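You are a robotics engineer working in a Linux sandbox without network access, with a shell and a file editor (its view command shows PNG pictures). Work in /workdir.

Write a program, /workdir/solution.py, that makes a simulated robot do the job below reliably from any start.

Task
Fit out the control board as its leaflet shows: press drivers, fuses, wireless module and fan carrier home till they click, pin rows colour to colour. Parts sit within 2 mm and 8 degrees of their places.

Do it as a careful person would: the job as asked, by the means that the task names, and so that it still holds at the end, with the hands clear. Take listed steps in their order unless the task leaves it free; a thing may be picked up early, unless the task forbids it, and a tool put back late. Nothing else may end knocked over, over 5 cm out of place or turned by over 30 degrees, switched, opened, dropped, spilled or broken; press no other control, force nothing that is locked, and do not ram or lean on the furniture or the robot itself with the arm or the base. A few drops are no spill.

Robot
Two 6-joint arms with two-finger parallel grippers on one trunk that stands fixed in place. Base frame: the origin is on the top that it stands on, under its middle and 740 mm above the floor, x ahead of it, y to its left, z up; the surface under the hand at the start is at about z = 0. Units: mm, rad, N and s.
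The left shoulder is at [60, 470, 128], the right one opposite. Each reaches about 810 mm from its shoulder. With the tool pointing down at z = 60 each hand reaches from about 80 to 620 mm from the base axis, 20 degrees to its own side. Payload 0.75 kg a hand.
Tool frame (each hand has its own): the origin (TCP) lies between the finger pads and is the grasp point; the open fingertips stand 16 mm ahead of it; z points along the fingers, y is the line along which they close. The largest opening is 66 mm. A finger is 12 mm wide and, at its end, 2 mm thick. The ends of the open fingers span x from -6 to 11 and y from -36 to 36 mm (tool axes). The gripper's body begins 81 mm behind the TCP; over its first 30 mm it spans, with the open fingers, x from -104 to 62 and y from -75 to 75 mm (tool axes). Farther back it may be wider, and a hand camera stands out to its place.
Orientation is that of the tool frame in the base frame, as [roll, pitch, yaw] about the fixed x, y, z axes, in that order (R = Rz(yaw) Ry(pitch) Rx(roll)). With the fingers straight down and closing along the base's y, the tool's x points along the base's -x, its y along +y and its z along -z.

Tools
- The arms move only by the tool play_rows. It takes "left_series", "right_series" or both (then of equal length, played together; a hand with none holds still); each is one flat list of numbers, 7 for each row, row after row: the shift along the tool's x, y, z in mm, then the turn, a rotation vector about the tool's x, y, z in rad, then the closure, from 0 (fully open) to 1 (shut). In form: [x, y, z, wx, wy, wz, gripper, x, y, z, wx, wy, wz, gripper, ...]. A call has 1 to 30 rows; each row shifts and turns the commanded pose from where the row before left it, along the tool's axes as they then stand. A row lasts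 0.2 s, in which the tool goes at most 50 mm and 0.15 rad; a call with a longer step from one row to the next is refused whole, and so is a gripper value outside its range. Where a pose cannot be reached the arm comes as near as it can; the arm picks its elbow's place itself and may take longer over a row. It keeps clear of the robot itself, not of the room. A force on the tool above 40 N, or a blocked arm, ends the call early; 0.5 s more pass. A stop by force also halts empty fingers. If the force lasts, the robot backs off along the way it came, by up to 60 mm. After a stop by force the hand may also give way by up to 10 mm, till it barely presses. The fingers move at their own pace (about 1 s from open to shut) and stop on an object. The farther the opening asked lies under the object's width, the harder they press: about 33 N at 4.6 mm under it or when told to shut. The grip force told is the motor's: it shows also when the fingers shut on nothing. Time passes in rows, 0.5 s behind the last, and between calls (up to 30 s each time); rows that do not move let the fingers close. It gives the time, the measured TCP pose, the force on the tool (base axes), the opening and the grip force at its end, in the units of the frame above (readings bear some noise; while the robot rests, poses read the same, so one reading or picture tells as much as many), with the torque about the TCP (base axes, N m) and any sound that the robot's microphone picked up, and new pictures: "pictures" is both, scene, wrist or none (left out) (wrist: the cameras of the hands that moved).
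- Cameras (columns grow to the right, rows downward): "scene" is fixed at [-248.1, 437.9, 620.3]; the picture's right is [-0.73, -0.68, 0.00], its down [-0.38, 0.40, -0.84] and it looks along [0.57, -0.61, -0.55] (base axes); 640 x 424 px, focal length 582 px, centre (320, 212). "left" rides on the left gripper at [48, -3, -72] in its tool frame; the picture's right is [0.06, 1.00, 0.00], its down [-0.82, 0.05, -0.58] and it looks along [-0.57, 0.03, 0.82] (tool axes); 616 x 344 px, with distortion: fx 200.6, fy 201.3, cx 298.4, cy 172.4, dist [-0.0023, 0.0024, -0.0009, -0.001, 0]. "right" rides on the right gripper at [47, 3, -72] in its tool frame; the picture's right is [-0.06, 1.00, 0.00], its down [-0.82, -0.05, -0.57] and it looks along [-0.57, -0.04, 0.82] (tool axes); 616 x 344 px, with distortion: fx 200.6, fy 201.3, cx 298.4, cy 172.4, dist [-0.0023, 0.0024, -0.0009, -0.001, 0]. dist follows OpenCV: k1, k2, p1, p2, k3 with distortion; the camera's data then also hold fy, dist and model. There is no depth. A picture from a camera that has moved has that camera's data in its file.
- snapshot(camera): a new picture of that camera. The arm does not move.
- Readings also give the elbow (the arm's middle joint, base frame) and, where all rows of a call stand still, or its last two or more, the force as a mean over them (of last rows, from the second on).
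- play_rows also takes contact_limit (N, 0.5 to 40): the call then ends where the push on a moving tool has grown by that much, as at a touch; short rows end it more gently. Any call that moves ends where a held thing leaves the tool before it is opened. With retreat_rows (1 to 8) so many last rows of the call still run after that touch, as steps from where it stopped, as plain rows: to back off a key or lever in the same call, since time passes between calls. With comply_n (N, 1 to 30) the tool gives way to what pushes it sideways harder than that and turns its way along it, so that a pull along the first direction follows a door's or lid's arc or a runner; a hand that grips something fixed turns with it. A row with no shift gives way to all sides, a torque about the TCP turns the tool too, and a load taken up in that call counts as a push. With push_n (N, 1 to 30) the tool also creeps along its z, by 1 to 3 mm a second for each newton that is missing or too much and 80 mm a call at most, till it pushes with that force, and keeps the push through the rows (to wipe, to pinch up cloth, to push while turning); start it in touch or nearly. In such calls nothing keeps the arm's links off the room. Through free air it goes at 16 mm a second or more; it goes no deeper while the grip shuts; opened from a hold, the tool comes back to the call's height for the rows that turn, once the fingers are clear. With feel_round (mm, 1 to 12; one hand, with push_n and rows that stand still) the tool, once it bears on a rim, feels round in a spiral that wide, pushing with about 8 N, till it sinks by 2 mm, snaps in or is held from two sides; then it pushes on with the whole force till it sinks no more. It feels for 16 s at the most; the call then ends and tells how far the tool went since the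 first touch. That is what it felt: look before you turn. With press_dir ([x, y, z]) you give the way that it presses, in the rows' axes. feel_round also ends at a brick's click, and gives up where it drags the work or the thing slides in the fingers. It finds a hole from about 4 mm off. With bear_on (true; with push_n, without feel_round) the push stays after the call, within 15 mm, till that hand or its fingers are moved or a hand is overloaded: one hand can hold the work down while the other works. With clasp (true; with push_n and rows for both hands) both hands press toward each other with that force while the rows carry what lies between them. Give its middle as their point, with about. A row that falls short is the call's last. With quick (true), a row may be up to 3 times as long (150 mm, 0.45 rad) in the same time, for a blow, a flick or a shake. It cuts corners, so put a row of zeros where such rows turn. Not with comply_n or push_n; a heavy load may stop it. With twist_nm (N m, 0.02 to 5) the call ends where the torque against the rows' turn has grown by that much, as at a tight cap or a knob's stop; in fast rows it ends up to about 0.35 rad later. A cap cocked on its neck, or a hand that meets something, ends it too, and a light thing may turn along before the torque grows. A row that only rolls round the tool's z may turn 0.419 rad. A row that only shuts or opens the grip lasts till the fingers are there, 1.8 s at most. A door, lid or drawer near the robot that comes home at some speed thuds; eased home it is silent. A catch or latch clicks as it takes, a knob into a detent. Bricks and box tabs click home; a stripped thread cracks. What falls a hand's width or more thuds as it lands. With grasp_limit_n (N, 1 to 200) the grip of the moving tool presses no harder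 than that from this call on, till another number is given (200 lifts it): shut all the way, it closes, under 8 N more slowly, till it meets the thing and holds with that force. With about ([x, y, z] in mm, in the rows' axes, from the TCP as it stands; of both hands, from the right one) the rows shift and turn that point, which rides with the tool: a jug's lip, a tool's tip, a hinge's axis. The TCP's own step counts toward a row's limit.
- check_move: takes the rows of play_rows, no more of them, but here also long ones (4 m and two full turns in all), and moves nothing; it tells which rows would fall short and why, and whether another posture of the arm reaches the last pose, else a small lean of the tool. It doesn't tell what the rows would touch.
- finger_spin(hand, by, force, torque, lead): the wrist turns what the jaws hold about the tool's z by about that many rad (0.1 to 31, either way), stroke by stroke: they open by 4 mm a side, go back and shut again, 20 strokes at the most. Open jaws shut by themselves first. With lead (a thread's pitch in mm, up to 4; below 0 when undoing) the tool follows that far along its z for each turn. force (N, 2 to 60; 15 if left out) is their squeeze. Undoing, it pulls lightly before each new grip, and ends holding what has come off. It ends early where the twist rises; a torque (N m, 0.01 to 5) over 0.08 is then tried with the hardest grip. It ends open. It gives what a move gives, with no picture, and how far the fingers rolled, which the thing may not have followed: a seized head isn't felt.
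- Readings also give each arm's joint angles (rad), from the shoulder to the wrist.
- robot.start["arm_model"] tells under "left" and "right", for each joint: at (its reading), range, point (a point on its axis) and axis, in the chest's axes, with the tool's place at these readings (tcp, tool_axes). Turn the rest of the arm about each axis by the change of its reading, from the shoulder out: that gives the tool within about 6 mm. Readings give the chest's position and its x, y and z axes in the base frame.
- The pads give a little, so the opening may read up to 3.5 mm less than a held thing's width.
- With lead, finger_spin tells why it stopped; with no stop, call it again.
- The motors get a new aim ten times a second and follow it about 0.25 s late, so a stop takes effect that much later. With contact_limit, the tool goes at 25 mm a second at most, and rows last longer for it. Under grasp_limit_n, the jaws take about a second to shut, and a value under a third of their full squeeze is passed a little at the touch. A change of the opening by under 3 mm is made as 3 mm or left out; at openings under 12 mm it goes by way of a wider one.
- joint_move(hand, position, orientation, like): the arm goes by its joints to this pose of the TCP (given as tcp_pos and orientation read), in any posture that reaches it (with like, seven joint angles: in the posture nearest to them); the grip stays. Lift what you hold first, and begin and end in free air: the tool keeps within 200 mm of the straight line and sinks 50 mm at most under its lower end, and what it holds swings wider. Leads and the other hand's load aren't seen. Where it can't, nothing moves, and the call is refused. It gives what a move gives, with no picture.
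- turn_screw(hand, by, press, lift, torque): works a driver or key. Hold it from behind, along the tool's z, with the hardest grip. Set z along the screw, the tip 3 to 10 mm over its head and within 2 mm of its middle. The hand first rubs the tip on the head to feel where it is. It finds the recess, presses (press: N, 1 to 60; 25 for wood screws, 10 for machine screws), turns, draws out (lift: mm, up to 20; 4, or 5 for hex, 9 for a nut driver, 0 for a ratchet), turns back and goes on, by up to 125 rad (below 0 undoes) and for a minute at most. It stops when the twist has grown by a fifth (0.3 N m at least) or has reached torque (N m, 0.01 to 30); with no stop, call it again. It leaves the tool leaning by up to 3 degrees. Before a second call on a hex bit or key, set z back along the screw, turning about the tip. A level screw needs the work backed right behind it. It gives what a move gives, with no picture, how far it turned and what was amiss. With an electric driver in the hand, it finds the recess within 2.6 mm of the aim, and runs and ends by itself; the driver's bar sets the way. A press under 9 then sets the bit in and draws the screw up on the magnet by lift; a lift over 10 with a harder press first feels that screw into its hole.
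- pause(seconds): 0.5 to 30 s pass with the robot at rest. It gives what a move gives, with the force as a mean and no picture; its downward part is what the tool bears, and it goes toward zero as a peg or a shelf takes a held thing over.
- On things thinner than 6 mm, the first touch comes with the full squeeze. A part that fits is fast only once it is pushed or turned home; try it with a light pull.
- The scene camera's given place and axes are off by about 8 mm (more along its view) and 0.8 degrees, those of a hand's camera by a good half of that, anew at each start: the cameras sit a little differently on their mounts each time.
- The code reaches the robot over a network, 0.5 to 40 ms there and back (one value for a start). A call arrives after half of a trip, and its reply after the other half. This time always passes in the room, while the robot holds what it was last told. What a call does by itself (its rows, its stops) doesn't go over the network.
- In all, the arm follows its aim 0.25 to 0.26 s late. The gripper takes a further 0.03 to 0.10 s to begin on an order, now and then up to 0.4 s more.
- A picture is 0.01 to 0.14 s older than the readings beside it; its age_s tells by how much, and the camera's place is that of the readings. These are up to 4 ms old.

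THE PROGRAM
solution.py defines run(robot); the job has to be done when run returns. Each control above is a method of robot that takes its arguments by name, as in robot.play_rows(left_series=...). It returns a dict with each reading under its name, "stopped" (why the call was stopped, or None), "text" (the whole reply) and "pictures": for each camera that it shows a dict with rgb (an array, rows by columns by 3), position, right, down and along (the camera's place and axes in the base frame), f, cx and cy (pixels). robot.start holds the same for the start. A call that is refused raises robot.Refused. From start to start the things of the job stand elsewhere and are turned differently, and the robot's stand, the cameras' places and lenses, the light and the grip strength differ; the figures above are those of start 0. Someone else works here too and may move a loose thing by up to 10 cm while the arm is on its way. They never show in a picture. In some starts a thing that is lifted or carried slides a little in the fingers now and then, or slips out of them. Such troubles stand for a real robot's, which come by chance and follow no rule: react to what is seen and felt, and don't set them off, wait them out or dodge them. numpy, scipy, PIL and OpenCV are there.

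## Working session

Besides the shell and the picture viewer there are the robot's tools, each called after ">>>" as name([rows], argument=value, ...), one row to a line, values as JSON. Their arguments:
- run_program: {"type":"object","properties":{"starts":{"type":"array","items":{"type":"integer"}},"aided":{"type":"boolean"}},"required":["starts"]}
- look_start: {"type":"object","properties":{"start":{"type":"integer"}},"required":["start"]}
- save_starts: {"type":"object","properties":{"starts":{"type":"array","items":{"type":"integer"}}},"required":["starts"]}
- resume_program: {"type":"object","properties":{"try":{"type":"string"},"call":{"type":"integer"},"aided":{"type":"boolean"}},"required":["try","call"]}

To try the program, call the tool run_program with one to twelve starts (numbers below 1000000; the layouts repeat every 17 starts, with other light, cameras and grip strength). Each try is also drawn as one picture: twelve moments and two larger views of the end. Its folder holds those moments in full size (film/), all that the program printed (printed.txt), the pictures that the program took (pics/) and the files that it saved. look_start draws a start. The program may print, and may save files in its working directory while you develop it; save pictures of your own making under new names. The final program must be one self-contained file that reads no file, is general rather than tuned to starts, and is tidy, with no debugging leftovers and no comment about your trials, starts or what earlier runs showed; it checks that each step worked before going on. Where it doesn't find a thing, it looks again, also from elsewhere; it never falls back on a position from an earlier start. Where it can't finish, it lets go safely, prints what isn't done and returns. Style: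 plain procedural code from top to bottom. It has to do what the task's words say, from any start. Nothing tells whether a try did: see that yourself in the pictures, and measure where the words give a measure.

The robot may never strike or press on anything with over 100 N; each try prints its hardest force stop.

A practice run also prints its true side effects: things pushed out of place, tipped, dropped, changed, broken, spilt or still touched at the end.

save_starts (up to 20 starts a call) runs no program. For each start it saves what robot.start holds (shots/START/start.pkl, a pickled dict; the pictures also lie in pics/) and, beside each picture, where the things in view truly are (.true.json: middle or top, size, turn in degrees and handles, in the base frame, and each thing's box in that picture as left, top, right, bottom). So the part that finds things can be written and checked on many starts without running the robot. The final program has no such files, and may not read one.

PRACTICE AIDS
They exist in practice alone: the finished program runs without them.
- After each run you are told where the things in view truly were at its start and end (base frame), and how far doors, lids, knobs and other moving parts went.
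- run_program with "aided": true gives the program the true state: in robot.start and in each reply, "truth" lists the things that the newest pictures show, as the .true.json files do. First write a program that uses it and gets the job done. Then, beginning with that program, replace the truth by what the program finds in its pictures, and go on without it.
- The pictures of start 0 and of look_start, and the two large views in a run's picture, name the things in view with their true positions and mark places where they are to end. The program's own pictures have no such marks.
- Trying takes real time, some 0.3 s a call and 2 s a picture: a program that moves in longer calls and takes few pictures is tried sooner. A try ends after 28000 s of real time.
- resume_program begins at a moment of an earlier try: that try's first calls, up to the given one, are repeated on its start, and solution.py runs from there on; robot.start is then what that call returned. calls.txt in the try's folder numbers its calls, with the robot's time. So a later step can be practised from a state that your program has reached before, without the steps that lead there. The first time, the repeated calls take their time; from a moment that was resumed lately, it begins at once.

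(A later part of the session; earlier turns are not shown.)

```bash
cd /workdir && cat src/c_see.py src/d_fit.py src/e_find.py
```

```text
# ---------------------------------------------------------------- models

CORNERS = np.array(list(itertools.product((0, 1), repeat=3)))
DIRECTIONS = np.array([heading(137.508 * i, np.degrees(np.arcsin((i + 0.5) / 40 - 1))) for i in range(80)])
models = {}


def corners_of(boxes):
    return boxes[:, None, :3] * (1 - CORNERS) + boxes[:, None, 3:6] * CORNERS


def surface_points(boxes, count):
    """Evenly spread points on the boxes: place, normal and colour."""
    sizes = boxes[:, 3:6] - boxes[:, :3]
    areas = sizes.prod(1)[:, None] / sizes
    counts = np.diff(np.round(np.r_[0, np.cumsum(np.repeat(areas, 2))] * count / areas.sum() / 2))
    rows = []
    for (box, k, side), n in zip(itertools.product(boxes, range(3), (0, 1)), counts.astype(int)):
        i = np.arange(n) + 0.5
        part = np.roll(np.c_[np.full(n, side), i / max(n, 1), (i * 0.618034) % 1], k, axis=1)
        normal = np.eye(3)[k] * (2 * side - 1)
        rows.append(np.c_[box[:3] + part * (box[3:6] - box[:3]) + 0.005 * normal,
                          np.tile(np.r_[normal, box[6]], (n, 1))])
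    return np.vstack(rows), 2 * areas.sum() / count


def box_model(groups):
    boxes = np.array([box for group in groups for box in group], float)
    group = np.repeat(np.arange(len(groups)), [len(g) for g in groups])
    low, high = boxes[:, :3].min(0), boxes[:, 3:6].max(0)
    return dict(boxes=boxes, group=np.r_[0, (3 * group[:, None] + [1, 2, 3]).ravel()],
                middle=(low + high) / 2, radius=np.linalg.norm(high - low) / 2)


def build_model(groups, count, **facts):
    """Boxes, and surface points with the directions from which each is seen."""
    model = dict(box_model(groups), **facts)
    boxes = model['boxes']
    corners = corners_of(boxes).reshape(-1, 3)
    model['hull'] = corners[np.unique((corners @ DIRECTIONS.T).argmax(0))]
    points, area = surface_points(boxes, count)
    seen = []
    for d in DIRECTIONS + 1e-4:
        a, b = (boxes[:, :3] - points[:, None, :3]) / d, (boxes[:, 3:6] - points[:, None, :3]) / d
        enter, leave = np.minimum(a, b).max(2), np.maximum(a, b).min(2)
        seen.append(~((enter < leave) & (leave > 0)).any(1) | (points[:, 3:6] @ d < 0))
    keep = (np.array(seen) & (DIRECTIONS @ points[:, 3:6].T > 0)).any(0)
    model.update(points=points[keep, :3].astype(np.float32), normals=points[keep, 3:6].astype(np.float32),
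                 colours=points[keep, 6].astype(int), seen=np.array(seen, np.float32)[:, keep] * area)
    return model


def window(view, model, T, pad):
    """The part of the picture that the model covers at T (camera frame)."""
    uv = pixels(view['K'], apply(T, corners_of(model['boxes']).reshape(-1, 3)))
    size = view['rgb'].shape[1::-1]
    return np.r_[np.clip(uv.min(0) - pad, 0, size), np.clip(uv.max(0) + pad + 1, 0, size)].astype(int)


def rays(view, win, fine):
    K = view['K']
    u, v = (win[k] - 0.5 + (np.arange((win[k + 2] - win[k]) * fine) + 0.5) / fine for k in (0, 1))
    x, y = np.meshgrid((u - K[0, 2]) / K[0, 0], (v - K[1, 2]) / K[1, 1])
    return np.dstack([x, y, np.ones_like(x)]).astype(np.float32)


def render(view, model, T, win, fine):
    """Face numbers (0 for none) and depths of the model at T (camera frame)."""
    boxes = model['boxes']
    inverse = [1 / (c + np.float32(1e-9))
               for c in cv2.split(cv2.transform(rays(view, win, fine), T[:3, :3].T.astype(np.float32)))]
    corners = apply(T, corners_of(boxes))
    uv = (pixels(view['K'], corners) - win[:2] + 0.5) * fine
    low, high = np.maximum(uv.min(1) - 1, 0).astype(int), np.maximum(uv.max(1) + 2, 0).astype(int)
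    sides = (boxes[:, :6] - np.tile(inv(T)[:3, 3], 2)).astype(np.float32)
    face, depth = np.zeros(inverse[0].shape, np.int32), np.full(inverse[0].shape, 1e4, np.float32)
    for i in np.nonzero(corners[..., 2].min(1) > 3)[0]:
        part = np.s_[low[i, 1]:high[i, 1], low[i, 0]:high[i, 0]]
        a, b = ([sides[i, k + j] * inverse[k][part] for k in range(3)] for j in (0, 3))
        enter = [np.minimum(a[k], b[k]) for k in range(3)]
        near = np.maximum(np.maximum(enter[0], enter[1]), enter[2])
        far = np.minimum(np.minimum(np.maximum(a[0], b[0]), np.maximum(a[1], b[1])), np.maximum(a[2], b[2]))
        hit = (near < far) & (near < depth[part])
        np.copyto(depth[part], near, where=hit)
        np.copyto(face[part], 3 * i + np.where(near == enter[2], 3, 1 + (near == enter[1])), where=hit,
                  casting='unsafe')
    return face, depth


def blur(image, sigma):
    return cv2.GaussianBlur(image, (0, 0), sigma) if sigma > 0 else image


# ---------------------------------------------------------------- colours

def hue_and_light(rgb):
    logs = np.log(rgb + np.float32(0.06))
    return (np.stack([logs[..., 0] - logs[..., 2], logs[..., 1] - (logs[..., 0] + logs[..., 2]) / 2], -1),
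            np.log(rgb.mean(-1) + np.float32(0.06)))


def table_colour(views):
    """The most common colour of the table top in these pictures."""
    samples = []
    for view in views:
        C = camera_of(view)
        d = rays(view, whole(view), 1)[::4, ::4] @ C[:3, :3].T
        P = C[:3, 3] + d * C[2, 3] / np.maximum(-d[..., 2:], 1e-3)
        samples.append(view['rgb'][::4, ::4][(unhidden(view)[::4, ::4] > 0) & (np.abs(P[..., 0] - 250) < 180)
                                             & (np.abs(P[..., 1]) < 400)])
    samples = np.vstack(samples).astype(np.float32)
    for _ in range(3):
        middle = np.median(samples, axis=0)
        samples = samples[np.linalg.norm(hue_and_light(samples / middle)[0], axis=1) < 0.1]
    return middle


def cut(image, win):
    return image[win[1]:win[3], win[0]:win[2]]


def likeness(view, win):
    """How much each pixel looks like each of the colours, from 0 to 1."""
    rgb = blur(cut(view['rgb'], win).astype(np.float32), 0.5) / arms[view['hand']]['table']
    hue, light = hue_and_light(rgb)
    u, v = cv2.split(hue)
    maps = []
    for row in COLOURS.astype(np.float32):
        own = hue_and_light(row[:3])[0]
        darkest, brightest = hue_and_light(row[3:5, None] * row[:3])[1]
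        along = np.clip((u * own[0] + v * own[1]) / (own @ own), 0.6, 1.35) if own @ own > 0.16 else 1
        off = ((u - along * own[0]) ** 2 + (v - along * own[1]) ** 2) / row[5] ** 2
        off = 1 + (off + ((light - np.clip(light, darkest, brightest)) / 0.12) ** 2) / 6
        maps.append(1 / (off * off * off))
    return np.array(maps, np.float32)


def whole(view):
    return np.r_[0, 0, view['rgb'].shape[1::-1]]


def halved(view):
    K = np.array([[0.5, 0, -0.25], [0, 0.5, -0.25], [0, 0, 1]]) @ view['K']
    return dict(view, rgb=cv2.resize(view['rgb'], None, fx=0.5, fy=0.5, interpolation=cv2.INTER_AREA), K=K)


def model_of(name):
    return models[things[name]['kind']]


def backdrop(view, win, known):
    """Colours and depths of the known things, the table being all else."""
    colour, depth = np.full((win[3] - win[1], win[2] - win[0]), TABLE), np.float32(1e4)
    for name in known:
        face, near = render(view, model_of(name), inv(camera_of(view)) @ things[name]['pose'], win, 1)
        colour = np.where(near < depth, model_of(name)['boxes'][(face - 1) // 3, 6].astype(int), colour)
        depth = np.minimum(depth, near)
    return colour, depth


def clue_from(view, win, known=()):
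    """For each colour, how much better it explains each pixel than the known things do."""
    like, (colour, _) = likeness(view, win), backdrop(view, win, known)
    usual = np.zeros(colour.shape, np.float32)
    for k in np.unique(colour):
        near = cv2.dilate((colour == k).astype(np.uint8), np.ones((5, 5), np.uint8))
        usual = np.maximum(usual, like[k] * near)
    free = cut(unhidden(view), win).astype(np.float32)
    free[[0, -1]] = free[:, [0, -1]] = 0
    maps = ((1 - usual) * (1.2 * like + 0.2 - 0.5 * like.max(0)) - 0.9 * usual * (1 - like)) * free
    maps[TABLE] = (usual - 1) * free
    K = view['K'] - np.c_[np.zeros((3, 2)), [win[0], win[1], 0]]
    return dict(K=K, to_camera=inv(camera_of(view)), free=free, maps=maps, soft=0, softened=maps)


def clues_around(views, point, radius, known):
    """Clues from those pictures that show this place."""
    clues, ball = [], dict(boxes=np.r_[[-radius] * 3, [radius] * 3][None])
    for view in views:
        middle = apply(inv(camera_of(view)), point)
        win = window(view, ball, shift(*middle), 0)
        if middle[2] > 30 and min(win[2:] - win[:2]) > 12:
            clues.append(clue_from(view, win, known))
    return clues
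# ---------------------------------------------------------------- finding a pose by its colours

def softened(clue, soft):
    if soft != clue['soft']:
        maps = np.array([blur(each, soft) for each in clue['maps']])
        maps[:, [0, -1]] = maps[:, :, [0, -1]] = 0
        clue.update(soft=soft, softened=maps)
    return clue['softened']


def rate(clues, model, poses, soft=0, stride=1, share=False):
    """Sum of the clues over the pixels that the model covers at each pose.

    With share, also the number of those pixels that are in view."""
    points, normals = model['points'][::stride], model['normals'][::stride]
    total, count = np.zeros(len(poses)), np.zeros(len(poses))
    for clue, first in itertools.product(clues, range(0, len(poses), 400)):
        maps = softened(clue, soft)
        height, width = maps.shape[1:]
        T = clue['to_camera'] @ poses[first:first + 400]
        eye = -np.einsum('nji,nj->ni', T[:, :3, :3], T[:, :3, 3]).astype(np.float32)
        P = (clue['K'] @ T[:, :3]).astype(np.float32)
        u, v, z = (P[:, k, :3] @ points.T + P[:, k, 3:] for k in range(3))
        z = 1 / np.maximum(z, 20)
        u, v = np.clip(u * z, 0, width - 1), np.clip(v * z, 0, height - 1)
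        area = model['seen'][((eye - model['middle']) @ DIRECTIONS.T).argmax(1), ::stride]
        area = area * np.maximum(eye @ normals.T - (points * normals).sum(1), 0) * z * z * z
        rows = v + (model['colours'][::stride] * height).astype(np.float32)
        value = cv2.remap(maps.reshape(-1, width), u, rows, cv2.INTER_LINEAR)
        scale = stride * clue['K'][0, 0] ** 2
        total[first:first + 400] += (area * value).sum(1) * scale
        if share:
            count[first:first + 400] += (area * cv2.remap(clue['free'], u, v, cv2.INTER_LINEAR)).sum(1) * scale
    return (total, count) if share else total


def varied(T, middle, frame, steps):
    """T shifted and turned about the model's middle by each step, given in frame."""
    poses = np.tile(np.eye(4), (len(steps), 1, 1))
    poses[:, :3, :3] = Rotation.from_rotvec(np.radians(steps[:, 3:]) @ frame.T).as_matrix() @ T[:3, :3]
    poses[:, :3, 3] = apply(T, middle) + steps[:, :3] @ frame.T - poses[:, :3, :3] @ middle
    return poses


def climb(clues, model, T, spread, softs, frame=np.eye(3), trust=None):
    """Improve a pose by drawing ever closer around the best draws; trust weighs each pose."""
    mean, shape = np.zeros(6), np.eye(6)
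    for soft in softs:
        draws = mean + link['random'].standard_normal((120, 6)) @ np.linalg.cholesky(shape).T
        poses = varied(T, model['middle'], frame, draws * spread)
        score = rate(clues, model, poses, soft, 2 if soft > 1 else 1)
        score += 0.01 * np.abs(score.max()) * ((trust(poses) if trust else 0) - 0.3 * (draws ** 2).sum(1))
        best = draws[np.argsort(-score)[:15]]
        shape = 0.3 * shape + 0.7 * ((best - mean).T @ (best - mean)) / len(best) + 1e-4 * np.eye(6)
        mean = best[:10].mean(0)
    return varied(T, model['middle'], frame, mean[None] * spread)[0]


def distinct(poses, scores, count, distance, angle):
    """The best poses that differ from each other."""
    chosen = []
    for T in poses[np.argsort(-scores)[:400]]:
        if len(chosen) < count and all((np.array(apart(T, U)) > [distance, angle]).any() for U in chosen):
            chosen.append(T)
    return chosen


def spread_out(model, rests, xs, ys, yaws):
    """The model resting in each way at each place with each yaw."""
    turns = np.array([turn('z', yaw) @ R for R in rests for yaw in yaws])
    places = np.array(list(itertools.product(xs, ys, [0.0])))
    poses = np.tile(np.eye(4), (len(turns), len(places), 1, 1))
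    poses[..., :3, :3] = turns[:, None]
    poses[..., :3, 3] = places - (turns @ model['middle'])[:, None]
    poses[..., 2, 3] = -(turns[:, 2] @ corners_of(model['boxes']).reshape(-1, 3).T).min(1)[:, None]
    return poses.reshape(-1, 4, 4)


# ---------------------------------------------------------------- refining a pose by its edges

def shrink(image, fine):
    return cv2.resize(image, (image.shape[1] // fine, image.shape[0] // fine), interpolation=cv2.INTER_AREA)


def painted(seen, group, free, fine):
    """The groups of faces in the colours that suit the picture best, before what lies around."""
    def mean(image):
        image = cv2.resize(image, group.shape[::-1], interpolation=cv2.INTER_NEAREST).reshape(-1, 3)
        return np.stack([np.bincount(group.ravel(), image[:, k] * weight) for k in range(3)], 1) / count

    weight = cv2.resize(free, group.shape[::-1], interpolation=cv2.INTER_NEAREST).ravel()
    count = np.bincount(group.ravel(), weight)[:, None] + 1e-3
    outside = shrink((group == 0).astype(np.float32), fine)
    clear = ((blur(outside, 1.1) > 0.97) * free + np.float32(1e-6))[..., None]
    around = np.dstack([seen * clear, clear])
    around = blur(around, 2.0) + 1e-3 * cv2.blur(cv2.blur(around, (15, 15)), (15, 15))
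    around = around[..., :3] / around[..., 3:]
    colours = mean(seen).astype(np.float32)
    for _ in range(4):
        colours[0], used = 0, colours
        drawn = blur(shrink(colours[group], fine) + around * outside[..., None], 0.7)
        colours = np.clip(colours + 1.2 * mean(np.clip(seen - drawn, -40, 40)), 0, 255).astype(np.float32)
    return drawn, used, around


def edge_terms(view, model, T, soft, free):
    """Rows of the least squares problem for a step of the model at T (camera frame)."""
    win, fine = window(view, model, T, 6), 2
    if min(win[2:] - win[:2]) < 8:
        return np.zeros((1, 6)), np.ones(1), None
    face, depth = render(view, model, T, win, fine)
    seen, free = cut(view['rgb'], win).astype(np.float32), cut(free, win).astype(np.float32)
    drawn, colours, around = painted(seen, model['group'][face], free, fine)
    miss, drawn = (blur(a, soft) - 0.9 * blur(a, 2.5 + 2 * soft) for a in ((seen - drawn) * free[..., None], drawn))
    du, dv = cv2.Sobel(drawn, -1, 1, 0, ksize=1) / 2, cv2.Sobel(drawn, -1, 0, 1, ksize=1) / 2
    steep = (du * du + dv * dv).sum(2)
    depth = cv2.erode(depth[1::2, 1::2].copy(), np.ones((int(2 * soft + 3) * 2 + 1,) * 2, np.uint8))
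    allowed = (8 / (1 + soft)) ** 2 + blur(steep, 1 + soft) * (0.5 + soft) ** 2
    weight = free * (depth < 5e3) / (1 + blur((miss * miss).sum(2), 1 + soft) / allowed)
    use = (weight > 0.02) & (steep > 2 / (1 + soft) ** 2)
    ray, z, root = rays(view, win, 1)[use], depth[use][:, None], np.sqrt(weight[use])[:, None]
    gu, gv = du[use] * view['K'][0, 0] * root / z, dv[use] * view['K'][1, 1] * root / z
    slope = np.stack([gu, gv, -gu * ray[:, :1] - gv * ray[:, 1:2]], -1) @ T[:3, :3]
    J = -np.concatenate([slope, np.cross(apply(inv(T), ray * z)[:, None], slope)], -1)
    return J.reshape(-1, 6), (miss[use] * root).ravel(), dict(win=win, use=use, root=root, colours=colours, around=around)


def clear_of(view, names):
    """1 where neither fingers nor these things are seen."""
    mask = unhidden(view)
    for name in names:
        T = inv(camera_of(view)) @ things[name]['pose']
        for corners in corners_of(model_of(name)['boxes'] + np.r_[[-1.2] * 3, [1.2] * 3, 0]):
            fill_hull(mask, view['K'], apply(T, corners))
    return mask


def refine(views, model, T, softs=(1.5, 0.7, 0.7, 0, 0, 0), leeway=(8, 8, 8, 20, 20, 20), masks=None):
    """The pose, held within leeway (mm and degrees, model axes), whose edges suit the pictures best.

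    The last picture tells the place; the other cameras may stand a little beside their readings."""
    def stiffness(sigma):
        return np.diag(1 / (np.array(sigma) * np.r_[[1.0] * 3, [np.pi / 180] * 3]) ** 2)

    first, n = T, len(views)
    masks = masks or [unhidden(view) for view in views]
    loose = [stiffness([0.8] * 3 + [0.4] * 3)] * (n - 1) + [stiffness([0.02] * 6)]
    cameras, offsets = [inv(camera_of(view)) for view in views], np.zeros((n, 6))
    for soft in softs:
        A, b = np.zeros((n + 1, 6, n + 1, 6)), np.zeros((n + 1, 6))
        A[n, :, n], b[n] = stiffness(leeway), stiffness(leeway) @ between(T, first)
        for i, view in enumerate(views):
            J, miss, _ = edge_terms(view, model, cameras[i] @ nudge(T, offsets[i]), soft, masks[i])
            noise = 8 * (1 + soft) ** 2 * (miss @ miss + 50) / max(len(miss), 1)
            for j, k in itertools.product((i, n), repeat=2):
                A[j, :, k] += J.T @ J / noise + (loose[i] if j == k == i else 0)
            b[[i, n]] += 1.2 * J.T @ miss / noise
            b[i] -= loose[i] @ offsets[i]
        step = np.linalg.solve(A.reshape(6 * n + 6, -1), b.ravel()).reshape(-1, 6)
        T, offsets = nudge(T, step[n]), offsets + step[:n]
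    return T


# ---------------------------------------------------------------- calibration

def calibrate_mount(hand, views):
    """Shift the camera on its mount till the open fingers' outline lies on that in the pictures."""
    grey = blur(np.mean([view['rgb'].mean(2) for view in views], 0).astype(np.float32), 0.7)
    K, to_camera, half = views[0]['K'], inv(arms[hand]['mount']), views[0]['gap'][hand] / 2
    points, normals = [], []
    for sign in (1, -1):
        edges = [([7.0, 0.15, 16], [-0.1, 0.15, 16], -1), ([-2.3, 0.35, 14], [-17.8, 4.65, -29], -1),
                 ([8.9, 2.3, 14], [14.8, 15.8, -16], 1)]
        for a, b, outward in edges:
            line = (np.linspace(a, b, 16) + [0, half, 0]) * [1, sign, 1]
            along = unit(np.diff(pixels(K, apply(to_camera, line[[0, -1]])), axis=0)[0])
            points.append(line)
            normals.append(np.tile(outward * sign * np.array([along[1], -along[0]]), (16, 1)))
    points, normals, best = np.vstack(points), np.vstack(normals), np.zeros(3)
    for pitch, count, reach, image in ((0.8, 29, 2.0, np.log(grey + 20)), (0.25, 13, 1.2, grey), (0.06, 11, 1.0, grey)):
        shifts = best + np.array(list(itertools.product(spaced(count, pitch), repeat=3))) * [1, 1, 2]
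        uv = pixels(K, apply(to_camera, points - shifts[:, None]))
        outer, inner = (cv2.remap(image, (uv + side * normals).astype(np.float32), None, cv2.INTER_CUBIC,
                                  borderMode=cv2.BORDER_REPLICATE) for side in (reach, -reach))
        best = shifts[(outer - inner).sum(1).argmax()]
    arms[hand]['mount'] = arms[hand]['first mount'] = shift(*best) @ arms[hand]['mount']


def sighting(view, name, T, mask):
    """Points of a fixed thing at T and their pixels, or None where too little of it is seen."""
    model, T = model_of(name), inv(camera_of(view)) @ T
    points = model['points'][model['normals'][:, 2] > 0.5].astype(float)
    uv = pixels(view['K'], apply(T, points))
    shown = cv2.remap(mask, uv[None].astype(np.float32), None, cv2.INTER_NEAREST)[0] > 0
    if shown.mean() < 0.4:
        return None
    pick = np.nonzero(shown)[0][::shown.sum() // 20]
    return dict(name=name, hand=view['hand'], q=view['q'][view['hand']], K=view['K'], points=points[pick], uv=uv[pick])


def calibrate_arms(sightings):
    """Joint offsets, camera turns and places of the fixed things that suit all sightings."""
    names = sorted({seen['name'] for seen in sightings})
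    tip = shift(3.5, 0, 16)

    def adopt(x):
        for i, arm in enumerate(arms.values()):
            arm['offsets'] = x[9 * i:9 * i + 6]
            arm['mount'] = tip @ pose(rot(x[9 * i + 6:9 * i + 9])) @ inv(tip) @ arm['first mount']
        for name, (px, py, yaw) in zip(names, x[18:].reshape(-1, 3)):
            things[name]['pose'] = pose(rot([0, 0, yaw]), [px, py, 0])

    def misses(x):
        adopt(x)
        rows = [x[:18] / np.tile([0.02, 0.01, 0.01, 0.05, 0.03, 0.04, 0.006, 0.006, 0.006], 2)]
        for seen in sightings:
            T = inv(tool_at(seen['hand'], seen['q']) @ arms[seen['hand']]['mount']) @ things[seen['name']]['pose']
            miss = (pixels(seen['K'], apply(T, seen['points'])) - seen['uv']).ravel()
            seen['miss'] = np.sqrt(np.mean(miss ** 2))
            rows.append(miss / np.sqrt(1 + seen['miss'] / 0.7))
        return np.concatenate(rows)

    start = [np.r_[arm['offsets'], 0, 0, 0] for arm in arms.values()]
    start += [np.r_[things[name]['pose'][:2, 3], rotvec(things[name]['pose'][:3, :3])[2]] for name in names]
    misses(least_squares(misses, np.concatenate(start), method='lm', xtol=1e-5).x)
# ---------------------------------------------------------------- the table as a map

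CELL, MAP_LOW, MAP_SHAPE = 2.0, np.array([-120.0, -680.0]), (420, 680)


def height_map(names):
    """Height of the top of these things in each cell."""
    heights = np.zeros(MAP_SHAPE, np.float32)
    hulls = [corners for name in names for corners in apply(things[name]['pose'], corners_of(model_of(name)['boxes']))]
    for corners in sorted(hulls, key=lambda each: each[:, 2].max()):
        outline = cv2.convexHull(((corners[:, 1::-1] - MAP_LOW[::-1]) * 8 / CELL).astype(np.int32))
        cv2.fillConvexPoly(heights, outline, float(corners[:, 2].max()), shift=3)
    return heights


def on_map(grid, points):
    cells = np.clip(np.round((points[..., :2] - MAP_LOW) / CELL).astype(int), 0, np.array(MAP_SHAPE) - 1)
    return grid[cells[..., 0], cells[..., 1]]


def hover(model, poses, ground):
    """How far the model is above the ground at each pose."""
    points = np.vstack([model['points'][::5], model['hull']]) @ poses[:, :3, :3].transpose(0, 2, 1)
    points += poses[:, None, :3, 3]
    return (points[..., 2] - on_map(ground, points)).min(1)


def ground_of(names):
    """Heights on which a loose thing may rest, a little inside the edges of these things."""
    return cv2.erode(height_map(names), np.ones((3, 3), np.uint8))


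# ---------------------------------------------------------------- finding the parts

def merit(clues, model, T):
    """Sum of the clues for this pose, and their mean where it is in view."""
    total, count = rate(clues, model, T[None], share=True)
    return total[0], total[0] / (count[0] + 30)


def first_guesses(clues, kind, point, ground, reach, count):
    model = models[kind]
    steps = spaced(2 * int(reach / 4) + 1, 4.0)
    poses = spread_out(model, model['rests'], point[0] + steps, point[1] + steps, np.arange(0, model['period'], 20))
    poses[:, 2, 3] -= np.minimum(hover(model, poses, ground), 0)
    return distinct(poses, rate(clues, model, poses, 1.5, 4), count, 10, 35)


def locate(views, kind, point, known, reach=5, guesses=()):
    """The pose of a part of this kind near point, with its merit."""
    model, ground = models[kind], ground_of(known)
    clues = clues_around(views, point, 28 + reach, known)
    if not clues:
        return None, (0, 0)

    def resting(poses):
        return -np.minimum((hover(model, poses, ground) / 0.8) ** 2, 25)

    starts = list(guesses) + first_guesses(clues, kind, point, ground, reach, 6)
    found = np.array([climb(clues, model, T, [2, 2, 1.5, 8, 8, 10], [1.5] * 3 + [0] * 3, trust=resting) for T in starts])
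    found = [climb(clues, model, T, [1, 1, 1, 5, 5, 5], [0] * 5, trust=resting)
             for T in distinct(found, rate(clues, model, found), 2, 4, 20)]
    masks = [unhidden(view) for view in views]
    found = [refine(views, model, T, masks=masks) for T in found]
    return max(((T, merit(clues, model, T)) for T in found), key=lambda each: each[1])
```

```bash
cd /workdir && for f in dev/wrap.py dev/common.py dev/sh.py dev/t4.py dev/t5.py dev/sfit.py dev/collect1.py; do echo "## $f"; cat $f; done; ls dev runs
```

```text
## dev/wrap.py
import pickle,time,zlib
class Logged:
    """robot wrapper that keeps every call and reply"""
    def __init__(s,robot):
        s._r=robot; s.start=robot.start; s.Refused=robot.Refused; s.tag=''; s.n=0
        s.f=open('log.pkl','wb'); s._put('start',{},robot.start)
    def _put(s,name,kw,r):
        pickle.dump(dict(n=s.n,name=name,kw=kw,r=dict(r),tag=s.tag),s.f); s.f.flush(); s.n+=1
    def __getattr__(s,name):
        f=getattr(s._r,name)
        def g(**kw):
            r=f(**kw); s._put(name,kw,r); return r
        return g
def load(path):
    out=[]
    with open(path,'rb') as f:
        while True:
            try: out.append(pickle.load(f))
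            except Exception: return out
## dev/common.py
import sys; sys.path[:0]=['/workdir','/workdir/dev']
import sol
from sol import *
import pickle,types,time,os,json
from wrap import load
np.set_printoptions(precision=2,suppress=True,linewidth=170)
RUNS=['007_start0','007_start3']+['008_start%d'%s for s in(4,5,6,8,9,13,14,16)]
def tile(ims,cols,name):
    h=max(i.shape[0] for i in ims); w=max(i.shape[1] for i in ims)
    ims=[cv2.copyMakeBorder(np.ascontiguousarray(i),0,h-i.shape[0],0,w-i.shape[1],cv2.BORDER_CONSTANT) for i in ims]
    while len(ims)%cols: ims.append(np.zeros_like(ims[0]))
    cv2.imwrite(name,np.vstack([np.hstack(ims[i:i+cols]) for i in range(0,len(ims),cols)]))
def open_run(run):
    L=load(f'/workdir/runs/{run}/log.pkl'); begin(types.SimpleNamespace(start=L[0]['r'])); V=[]
    for e in L[1:]:
        if 'left_tcp_pos' in e['r']: note_readings(e['r'])
        for h in e['r'].get('pictures') or {}:
            if h in SIDE: v=view_from(e['r'],h); v['tag']=e['tag']; v['n']=e['n']; V.append(v)
    return L,V
def overlay(view,model,T,sc=3,pad=10,win=None,label=''):
    win=window(view,model,T,pad) if win is None else win
    if win[2]-win[0]<2 or win[3]-win[1]<2: return np.zeros((10,10,3),np.uint8)
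    lab,z=render(view,model,T,win,sc)
    im=cv2.resize(np.ascontiguousarray(view['rgb'][win[1]:win[3],win[0]:win[2],::-1]),None,fx=sc,fy=sc,interpolation=cv2.INTER_CUBIC)
    e=np.zeros(lab.shape,bool); e[:,:-1]|=lab[:,1:]!=lab[:,:-1]; e[:-1]|=lab[1:]!=lab[:-1]
    im[e]=(im[e]*0.45+np.array([255,255,0])*0.55).astype(np.uint8); im=np.ascontiguousarray(im[::-1,::-1])
    cv2.putText(im,label,(2,12),0,0.4,(0,255,255),1); return im
## dev/sh.py
import sys; sys.path[:0]=['/workdir/dev']
from wrap import load
import cv2,numpy as np
# sh.py out cols scale x0,y0,x1,y1 run:sel,sel ...
out=sys.argv[1]; cols=int(sys.argv[2]); sc=float(sys.argv[3]); x0,y0,x1,y1=map(int,sys.argv[4].split(',')); ims=[]
for a in sys.argv[5:]:
    run,sels=a.split(':'); L=load(f'/workdir/runs/{run}/log.pkl')
    for sel in sels.split(','):
        for e in L:
            if sel==str(e['n']) or sel==e['tag'] or ('-' in sel and sel[0].isdigit() and int(sel.split('-')[0])<=e['n']<=int(sel.split('-')[1])):
                for c,p in (e['r'].get('pictures') or {}).items():
                    im=p['rgb'][::-1,::-1,::-1] if c!='scene' else p['rgb'][:,:,::-1]
                    im=cv2.resize(np.ascontiguousarray(im[y0:y1,x0:x1]),None,fx=sc,fy=sc,interpolation=cv2.INTER_CUBIC if sc>=1 else cv2.INTER_AREA)
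                    cv2.putText(im,f"{run[4:].replace('start','s')} {e['n']} {e['tag']} {c[0]}",(4,14),0,0.45,(0,255,255),1); ims.append(im)
h=max(i.shape[0] for i in ims); w=max(i.shape[1] for i in ims)
ims=[cv2.copyMakeBorder(i,0,h-i.shape[0],0,w-i.shape[1],cv2.BORDER_CONSTANT) for i in ims]
while len(ims)%cols: ims.append(np.zeros_like(ims[0]))
cv2.imwrite(out,np.vstack([np.hstack(ims[i:i+cols]) for i in range(0,len(ims),cols)]))
## dev/t4.py
from common import *
import shapes
from sfit import getpar; PAR=getpar()
t=time.time()
for k in ('board','tray'): models[k]=build_model(shapes.groups(k,PAR),3000)
print('models',time.time()-t,[len(m['points']) for m in models.values()])
ims=[]
for run in sys.argv[1:]:
    L,V=open_run(run); t=time.time()
    S=[v for v in V if v['tag'] in('survey','board','tray')]
    for h in SIDE:
        own=[v for v in S if v['hand']==h]; m0=arms[h]['mount']; calibrate_mount(h,own); arms[h]['table']=table_colour(own); print(h,arms[h]['mount'][:3,3]-m0[:3,3],end=' ')
    print(time.time()-t); clues=[clue_from(halved(v),whole(halved(v))) for v in S]; print('clues',time.time()-t); sights=[]
    for name in('board','tray'):
        m=models[name]; cl=[c for c,v in zip(clues,S) if v['tag']=='survey']
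        P=spread_out(m,[np.eye(3)],np.arange(150,470,20),np.arange(-340,300,20),np.arange(-60,61,15)); sc=rate(cl,m,P,4,16)
        c=[climb(cl,m,T,[10,10,.1,.1,.1,10],[3,3,2,2]) for T in distinct(P,sc,3,40,45)]; sc=rate(cl,m,np.array(c),2); T0=c[sc.argmax()]
        things[name]=dict(kind=name,pose=T0); print(name,T0[:3,3],np.degrees(rotvec(T0[:3,:3])),sc,time.time()-t)
        for v,cu in zip(S,clues):
            mask=unhidden(v)
            if sighting(v,name,T0,mask) is None: continue
            T=climb([cu],m,T0,[12,12,8,2,2,4],[3,3,2,2,1.1,1.1,1.1,0]); T=refine([v],m,T); a,b=rate([cu],m,T[None],share=True)
            s=sighting(v,name,T,mask)
            if s and a/b>0.3: s['q_']=(a/b)[0]; s['n']=v['n']; s['view']=v; s['T']=inv(camera_of(v))@T; sights.append(s)
    print('fits',time.time()-t); calibrate_arms(sights); print('cal',time.time()-t)
    print(' '.join('%s%s%d:%.2f/%.1f'%(s['hand'][0],s['name'][0],s['n'],s['q_'],s['miss']) for s in sights))
    for h in SIDE: print(h,np.degrees(arms[h]['offsets']),np.degrees(between(arms[h]['first mount'],arms[h]['mount'])[3:]))
    pickle.dump((arms,things,sights),open(f'/workdir/dev/cal_{run}.pkl','wb'))
    if not ims: ims=[overlay(s['view'],models[s['name']],s['T'],2,label='%d %.1f'%(s['n'],s['miss']))[:330,:440] for s in sights]
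tile(ims[:6]+ims[-6:],4,'/workdir/v/a.png')
import resource; print('mem',resource.getrusage(0).ru_maxrss/1e3)
## dev/t5.py
from common import *
import shapes
from sfit import getpar
t=time.time(); shapes.build_all(getpar()); print(time.time()-t,{k:len(m['points']) for k,m in models.items()})
ims=[]; items=[]
for run in sys.argv[2:]:
    L,V=open_run(run); a,th,s=pickle.load(open(f'/workdir/dev/cal_{run.replace("005","007")}.pkl','rb')); arms.update(a); things.update(th); del s
    small=[x for x in L[0]['r']['truth'] if x['name'].split()[-1] in('driver','fuse','module')]; del L
    for i,x in enumerate(small):
        kind=x['name'].split()[0].replace('wireless','module'); views=[v for v in V if v['tag']=='part%d'%i]
        if run.startswith('005'): views=[v for v in V if v['tag']=={1:'blue',3:'gold',4:'fuse',6:'wl'}.get(i) and v['n'] not in(36,37,38,39)]
        if not views: continue
        t=time.time(); T,q=locate(views,kind,np.array(x['centre']),['board','tray']); m=models[kind]
        print(run[4:],i,kind,'d',apply(T,m['middle'])-x['centre'],'tilt %.0f/%d'%(np.degrees(np.arccos(T[2,2])),x['tilt']),'yaw %.0f/%d'%(np.degrees(np.arctan2(T[1,0],T[0,0])),x['yaw']),'q %.2f'%q[1],'h %.1f'%hover(m,T[None],ground_of(['board','tray']))[0],'%.1fs'%(time.time()-t))
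        for v in views:
            Tc=inv(camera_of(v))@T; ims.append(overlay(v,m,Tc,3,6,label='%s %d'%(run[9:],i))[:150,:150]); w=window(v,m,Tc,20)
            vv=dict(v,rgb=cut(v['rgb'],w).copy(),K=v['K']-np.c_[np.zeros((3,2)),[w[0],w[1],0]]); items.append(dict(view=vv,kind=kind,T=Tc,mask=cut(unhidden(v),w).copy(),q=q[1],err=np.linalg.norm(apply(T,m['middle'])-x['centre']),run=run,i=i,C=camera_of(v),truth=x))
tile(ims,12,f'/workdir/v/{sys.argv[1]}.png'); pickle.dump(items,open(f'/workdir/dev/items_{sys.argv[1]}.pkl','wb'))
## dev/sfit.py
from common import *
import shapes,copy
def getpar():
    P=copy.deepcopy(shapes.PAR)
    if os.path.exists('/workdir/dev/par.pkl'):
        for k,d in pickle.load(open('/workdir/dev/par.pkl','rb')).items(): P[k].update({a:b for a,b in d.items() if a in P[k]})
    return P
def putpar(P,fam):
    Q=getpar(); Q[fam]=P[fam]; pickle.dump(Q,open('/workdir/dev/par.pkl','wb'))
def shapefit(P,fam,items,free,iters,soft=0,dh=0.3):
    """items: dict(view,kind,T (camera frame),mask)"""
    for it in range(iters):
        n=len(free); Hs=np.zeros((n,n)); bs=np.zeros(n); keep=[]; tot=[]; M={}
        for kind in {i['kind'] for i in items}:
            M[kind]=[box_model(shapes.groups(kind,P))]
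            for k in free:
                for sg in (1,-1):
                    Q=copy.deepcopy(P); Q[fam][k]+=sg*dh; M[kind].append(box_model(shapes.groups(kind,Q)))
        for I in items:
            ms=M[I['kind']]; J,e,x=edge_terms(I['view'],ms[0],I['T'],soft,I['mask']); cols=[]
            col=np.zeros((ms[0]['group'].max()+1,3),np.float32); col[:len(x['colours'])]=x['colours']
            for j in range(n):
                im=[]
                for m in ms[1+2*j:3+2*j]:
                    g=m['group'][render(I['view'],m,I['T'],x['win'],2)[0]]; im.append(shrink(col[g],2)+x['around']*shrink((g==0).astype(np.float32),2)[...,None])
                d=blur((im[0]-im[1])/(2*dh),0.7); d=blur(d,soft)-0.9*blur(d,2.5+2*soft); cols.append((d[x['use']]*x['root']).ravel())
            A=np.array(cols).T.astype(float); H=J.T@J+1e-6*np.eye(6); K=np.linalg.solve(H,J.T@A); k0=np.linalg.solve(H,J.T@e)
            Hs+=A.T@A-A.T@J@K; bs+=A.T@e-A.T@J@k0; keep.append((K,k0)); I['rms']=np.sqrt(np.mean(e**2)); tot.append(I['rms'])
        d=np.clip(1.4*np.linalg.solve(Hs+np.eye(n)*300*len(items),bs),-1,1)
        for k,x in zip(free,d): P[fam][k]+=x
        for I,(K,k0) in zip(items,keep): I['T']=nudge(I['T'],k0-K@d)
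        print(it,'rms',np.round(np.mean(tot),2),'maxd',np.abs(d).max().round(2),free[np.abs(d).argmax()],end='; ',flush=True)
    print('\n',{k:round(float(v),2) for k,v in P[fam].items()})
if __name__=='__main__':
    fam=sys.argv[1]; P=getpar(); items=[]
    for run in sys.argv[2:]:
        a,t,s=pickle.load(open(f'/workdir/dev/cal_{run}.pkl','rb')); arms.update(a)
        items+=[dict(view=x['view'],kind=fam,T=x['T'],mask=unhidden(x['view'])) for x in s if x['name']==fam and x['view']['tag']==fam and x['miss']<2]
    print(len(items)); free=[k for k in P[fam] if k not in('sp','pz' if fam=='board' else 'bz')]
    shapefit(P,fam,items,free,3,0.7); shapefit(P,fam,items,free,5); putpar(P,fam)
## dev/collect1.py
import sys; sys.path[:0]=['/workdir','/workdir/dev']
from sol import *
from wrap import Logged
SURVEY={'left':[(200,100,250,180,75),(300,220,250,90,75),(300,300,250,30,75),(400,160,250,0,90),(350,-20,250,0,90)],
 'right':[(200,-40,250,180,90),(300,-330,250,180,75),(300,-220,250,130,75),(300,-220,250,90,75),(400,-160,250,0,90)]}
body=np.array([[x,y,z] for x in(-104,62) for y in(-40,40) for z in(-81,-140)]+[[0,75,-81],[0,-75,-81],[0,40,16],[0,-40,16]])
def run(robot):
    R=Logged(robot); begin(R); truth=robot.start['truth']
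    truth=truth['things'] if isinstance(truth,dict) else truth
    park={h:joints_for(h,pose(np.diag([-1.,1,-1]),[200,330*SIDE[h],220])) for h in SIDE}
    swing('right',[park['right']]); pts={'o':[],'p':[]}
    for h in SIDE:
        for x,y,z,az,el in SURVEY[h]:
            R.tag='survey'; T=looking_at(h,(x,y,z),0,az,el); r=swing(h,[joints_for(h,T)],pictures='wrist'); v=view_from(r,h)
            c=v['rgb'].astype(float); r_,g,b=c[...,0],c[...,1],c[...,2]; C=camera_of(v)
            for k,m in (('o',(r_>1.6*g)&(g>1.5*b)&(r_>120)),('p',(r_>1.25*g)&(b>1.1*g)&(r_>120))):
                vv,uu=np.nonzero(m); d=np.c_[(uu-v['K'][0,2])/200,(vv-v['K'][1,2])/200,0*uu+1]@C[:3,:3].T; P=C[:3,3]-d*C[2,3]/d[:,2:]
                pts[k].append(P[(d[:,2]<0)&(P[:,0]<440)&(P[:,0]>150)&(np.abs(P[:,1])<320)])
        swing(h,[park[h]])
    cen={k:np.percentile(np.vstack(p),[10,90],axis=0).mean(0) for k,p in pts.items()}
    leaf=[t for t in truth if 'leaflet' in t['name']]
    def safe(h,T):
        B=apply(T,body)
        if joint_room(h,T)<0.1 or B[-2:,2].min()<25 or B[:-2,2].min()<60 or np.hypot(B[:,0],B[:,1]).min()<90: return False
        if (B[:,1]>320).any() and B[B[:,1]>320,2].min()<130: return False
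        for t in leaf:
            if ((B[:,0]>t['centre'][0]-130+0.3*B[:,2])&(np.abs(B[:,1]-t['centre'][1])<250)).any(): return False
        for t in truth:
            if t['name'] in('fan carrier','spare gear') and B[-2:,2].min()<65 and np.hypot(*(T[:2,3]-t['centre'][:2]))<t['size'][0]/2+45: return False
        return True
    def lift(h,T,z):
        T=T.copy(); T[2,3]=max(T[2,3],z); d=unit([60-T[0,3],470*SIDE[h]-T[1,3],0])
        for i in range(12):
            if joints_for(h,T)[2]>0.4: break
            T[:3,3]+=8*d
        return T
    def shot(h,tag,target,dist,opts,n):
        k=0
        for az,el in opts:
            T=looking_at(h,target,dist,az,el,15)
            if not safe(h,T): continue
            up=lift(h,tool_at(h),130); up2=lift(h,T,130)
            st=[joints_for(h,X) for X in (up,up2,T)]
            if abs(st[1][5]-st[0][5])>0.8: 
                for X in (up,up2): X[0,3]=min(X[0,3],300)
                st=[st[0],joints_for(h,up),joints_for(h,up2),st[1],st[2]]
            R.tag=tag; r=swing(h,st,pictures='wrist'); k+=1
            if r['stopped']: print(tag,r['stopped'])
            if k>=n: break
        return k
    def home(h):
        up=lift(h,tool_at(h),150); up2=up.copy(); up2[0,3]=min(up2[0,3],300); swing(h,[joints_for(h,up),joints_for(h,up2),park[h]])
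    small=[t for t in truth if t['name'].split()[-1] in('driver','fuse','module')]
    rng=np.random.default_rng(int(small[0]['centre'][0])); left=[]
    def opts(): return [(a,rng.choice([55,65,78])) for a in rng.permutation(np.arange(0,360,30))]
    shot('left','tray',cen['p'],180,[(180,50),(90,60),(0,80),(135,80),(45,70),(225,70)],4)
    for i,t in enumerate(small):
        if shot('left','part%d'%i,t['centre'],145,opts(),2)==0: left.append(i)
    home('left')
    shot('right','board',cen['o'],180,[(180,50),(270,60),(90,80),(225,80),(135,65),(315,70)],4)
    for i in left: shot('right','part%d'%i,small[i]['centre'],145,opts(),2)
    t=[t for t in truth if 'carrier' in t['name']][0]
    shot('right','carrier',t['centre'],190,[(t['yaw']+a,e) for a,e in((90,35),(270,35),(135,35),(225,35),(45,45),(315,45),(180,60),(0,60))],3)
    home('right')
dev:
__pycache__
base.py
board1.pkl
board2.pkl
board3.pkl
cal_007_start0.pkl
cal_007_start3.pkl
cal_008_start13.pkl
cal_008_start14.pkl
cal_008_start16.pkl
cal_008_start4.pkl
cal_008_start5.pkl
cal_008_start6.pkl
cal_008_start8.pkl
cal_008_start9.pkl
calib1.py
col0.py
collect1.py
common.py
eng.py
fing0.py
fing1.py
fitboard0.py
fitboard1.py
fitboard2.py
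fm0r.npy
gcal.py
items_a.pkl
par.pkl
rect.py
sfit.py
sh.py
shapefit.py
shapes.py
t1.py
t2.py
t3.py
t4.py
t5.py
wrap.py

runs:
002_start1
003_start0
004_start0
005_start0
006_start0
007_start0
007_start3
008_start13
008_start14
008_start16
008_start4
008_start5
008_start6
008_start8
008_start9
```

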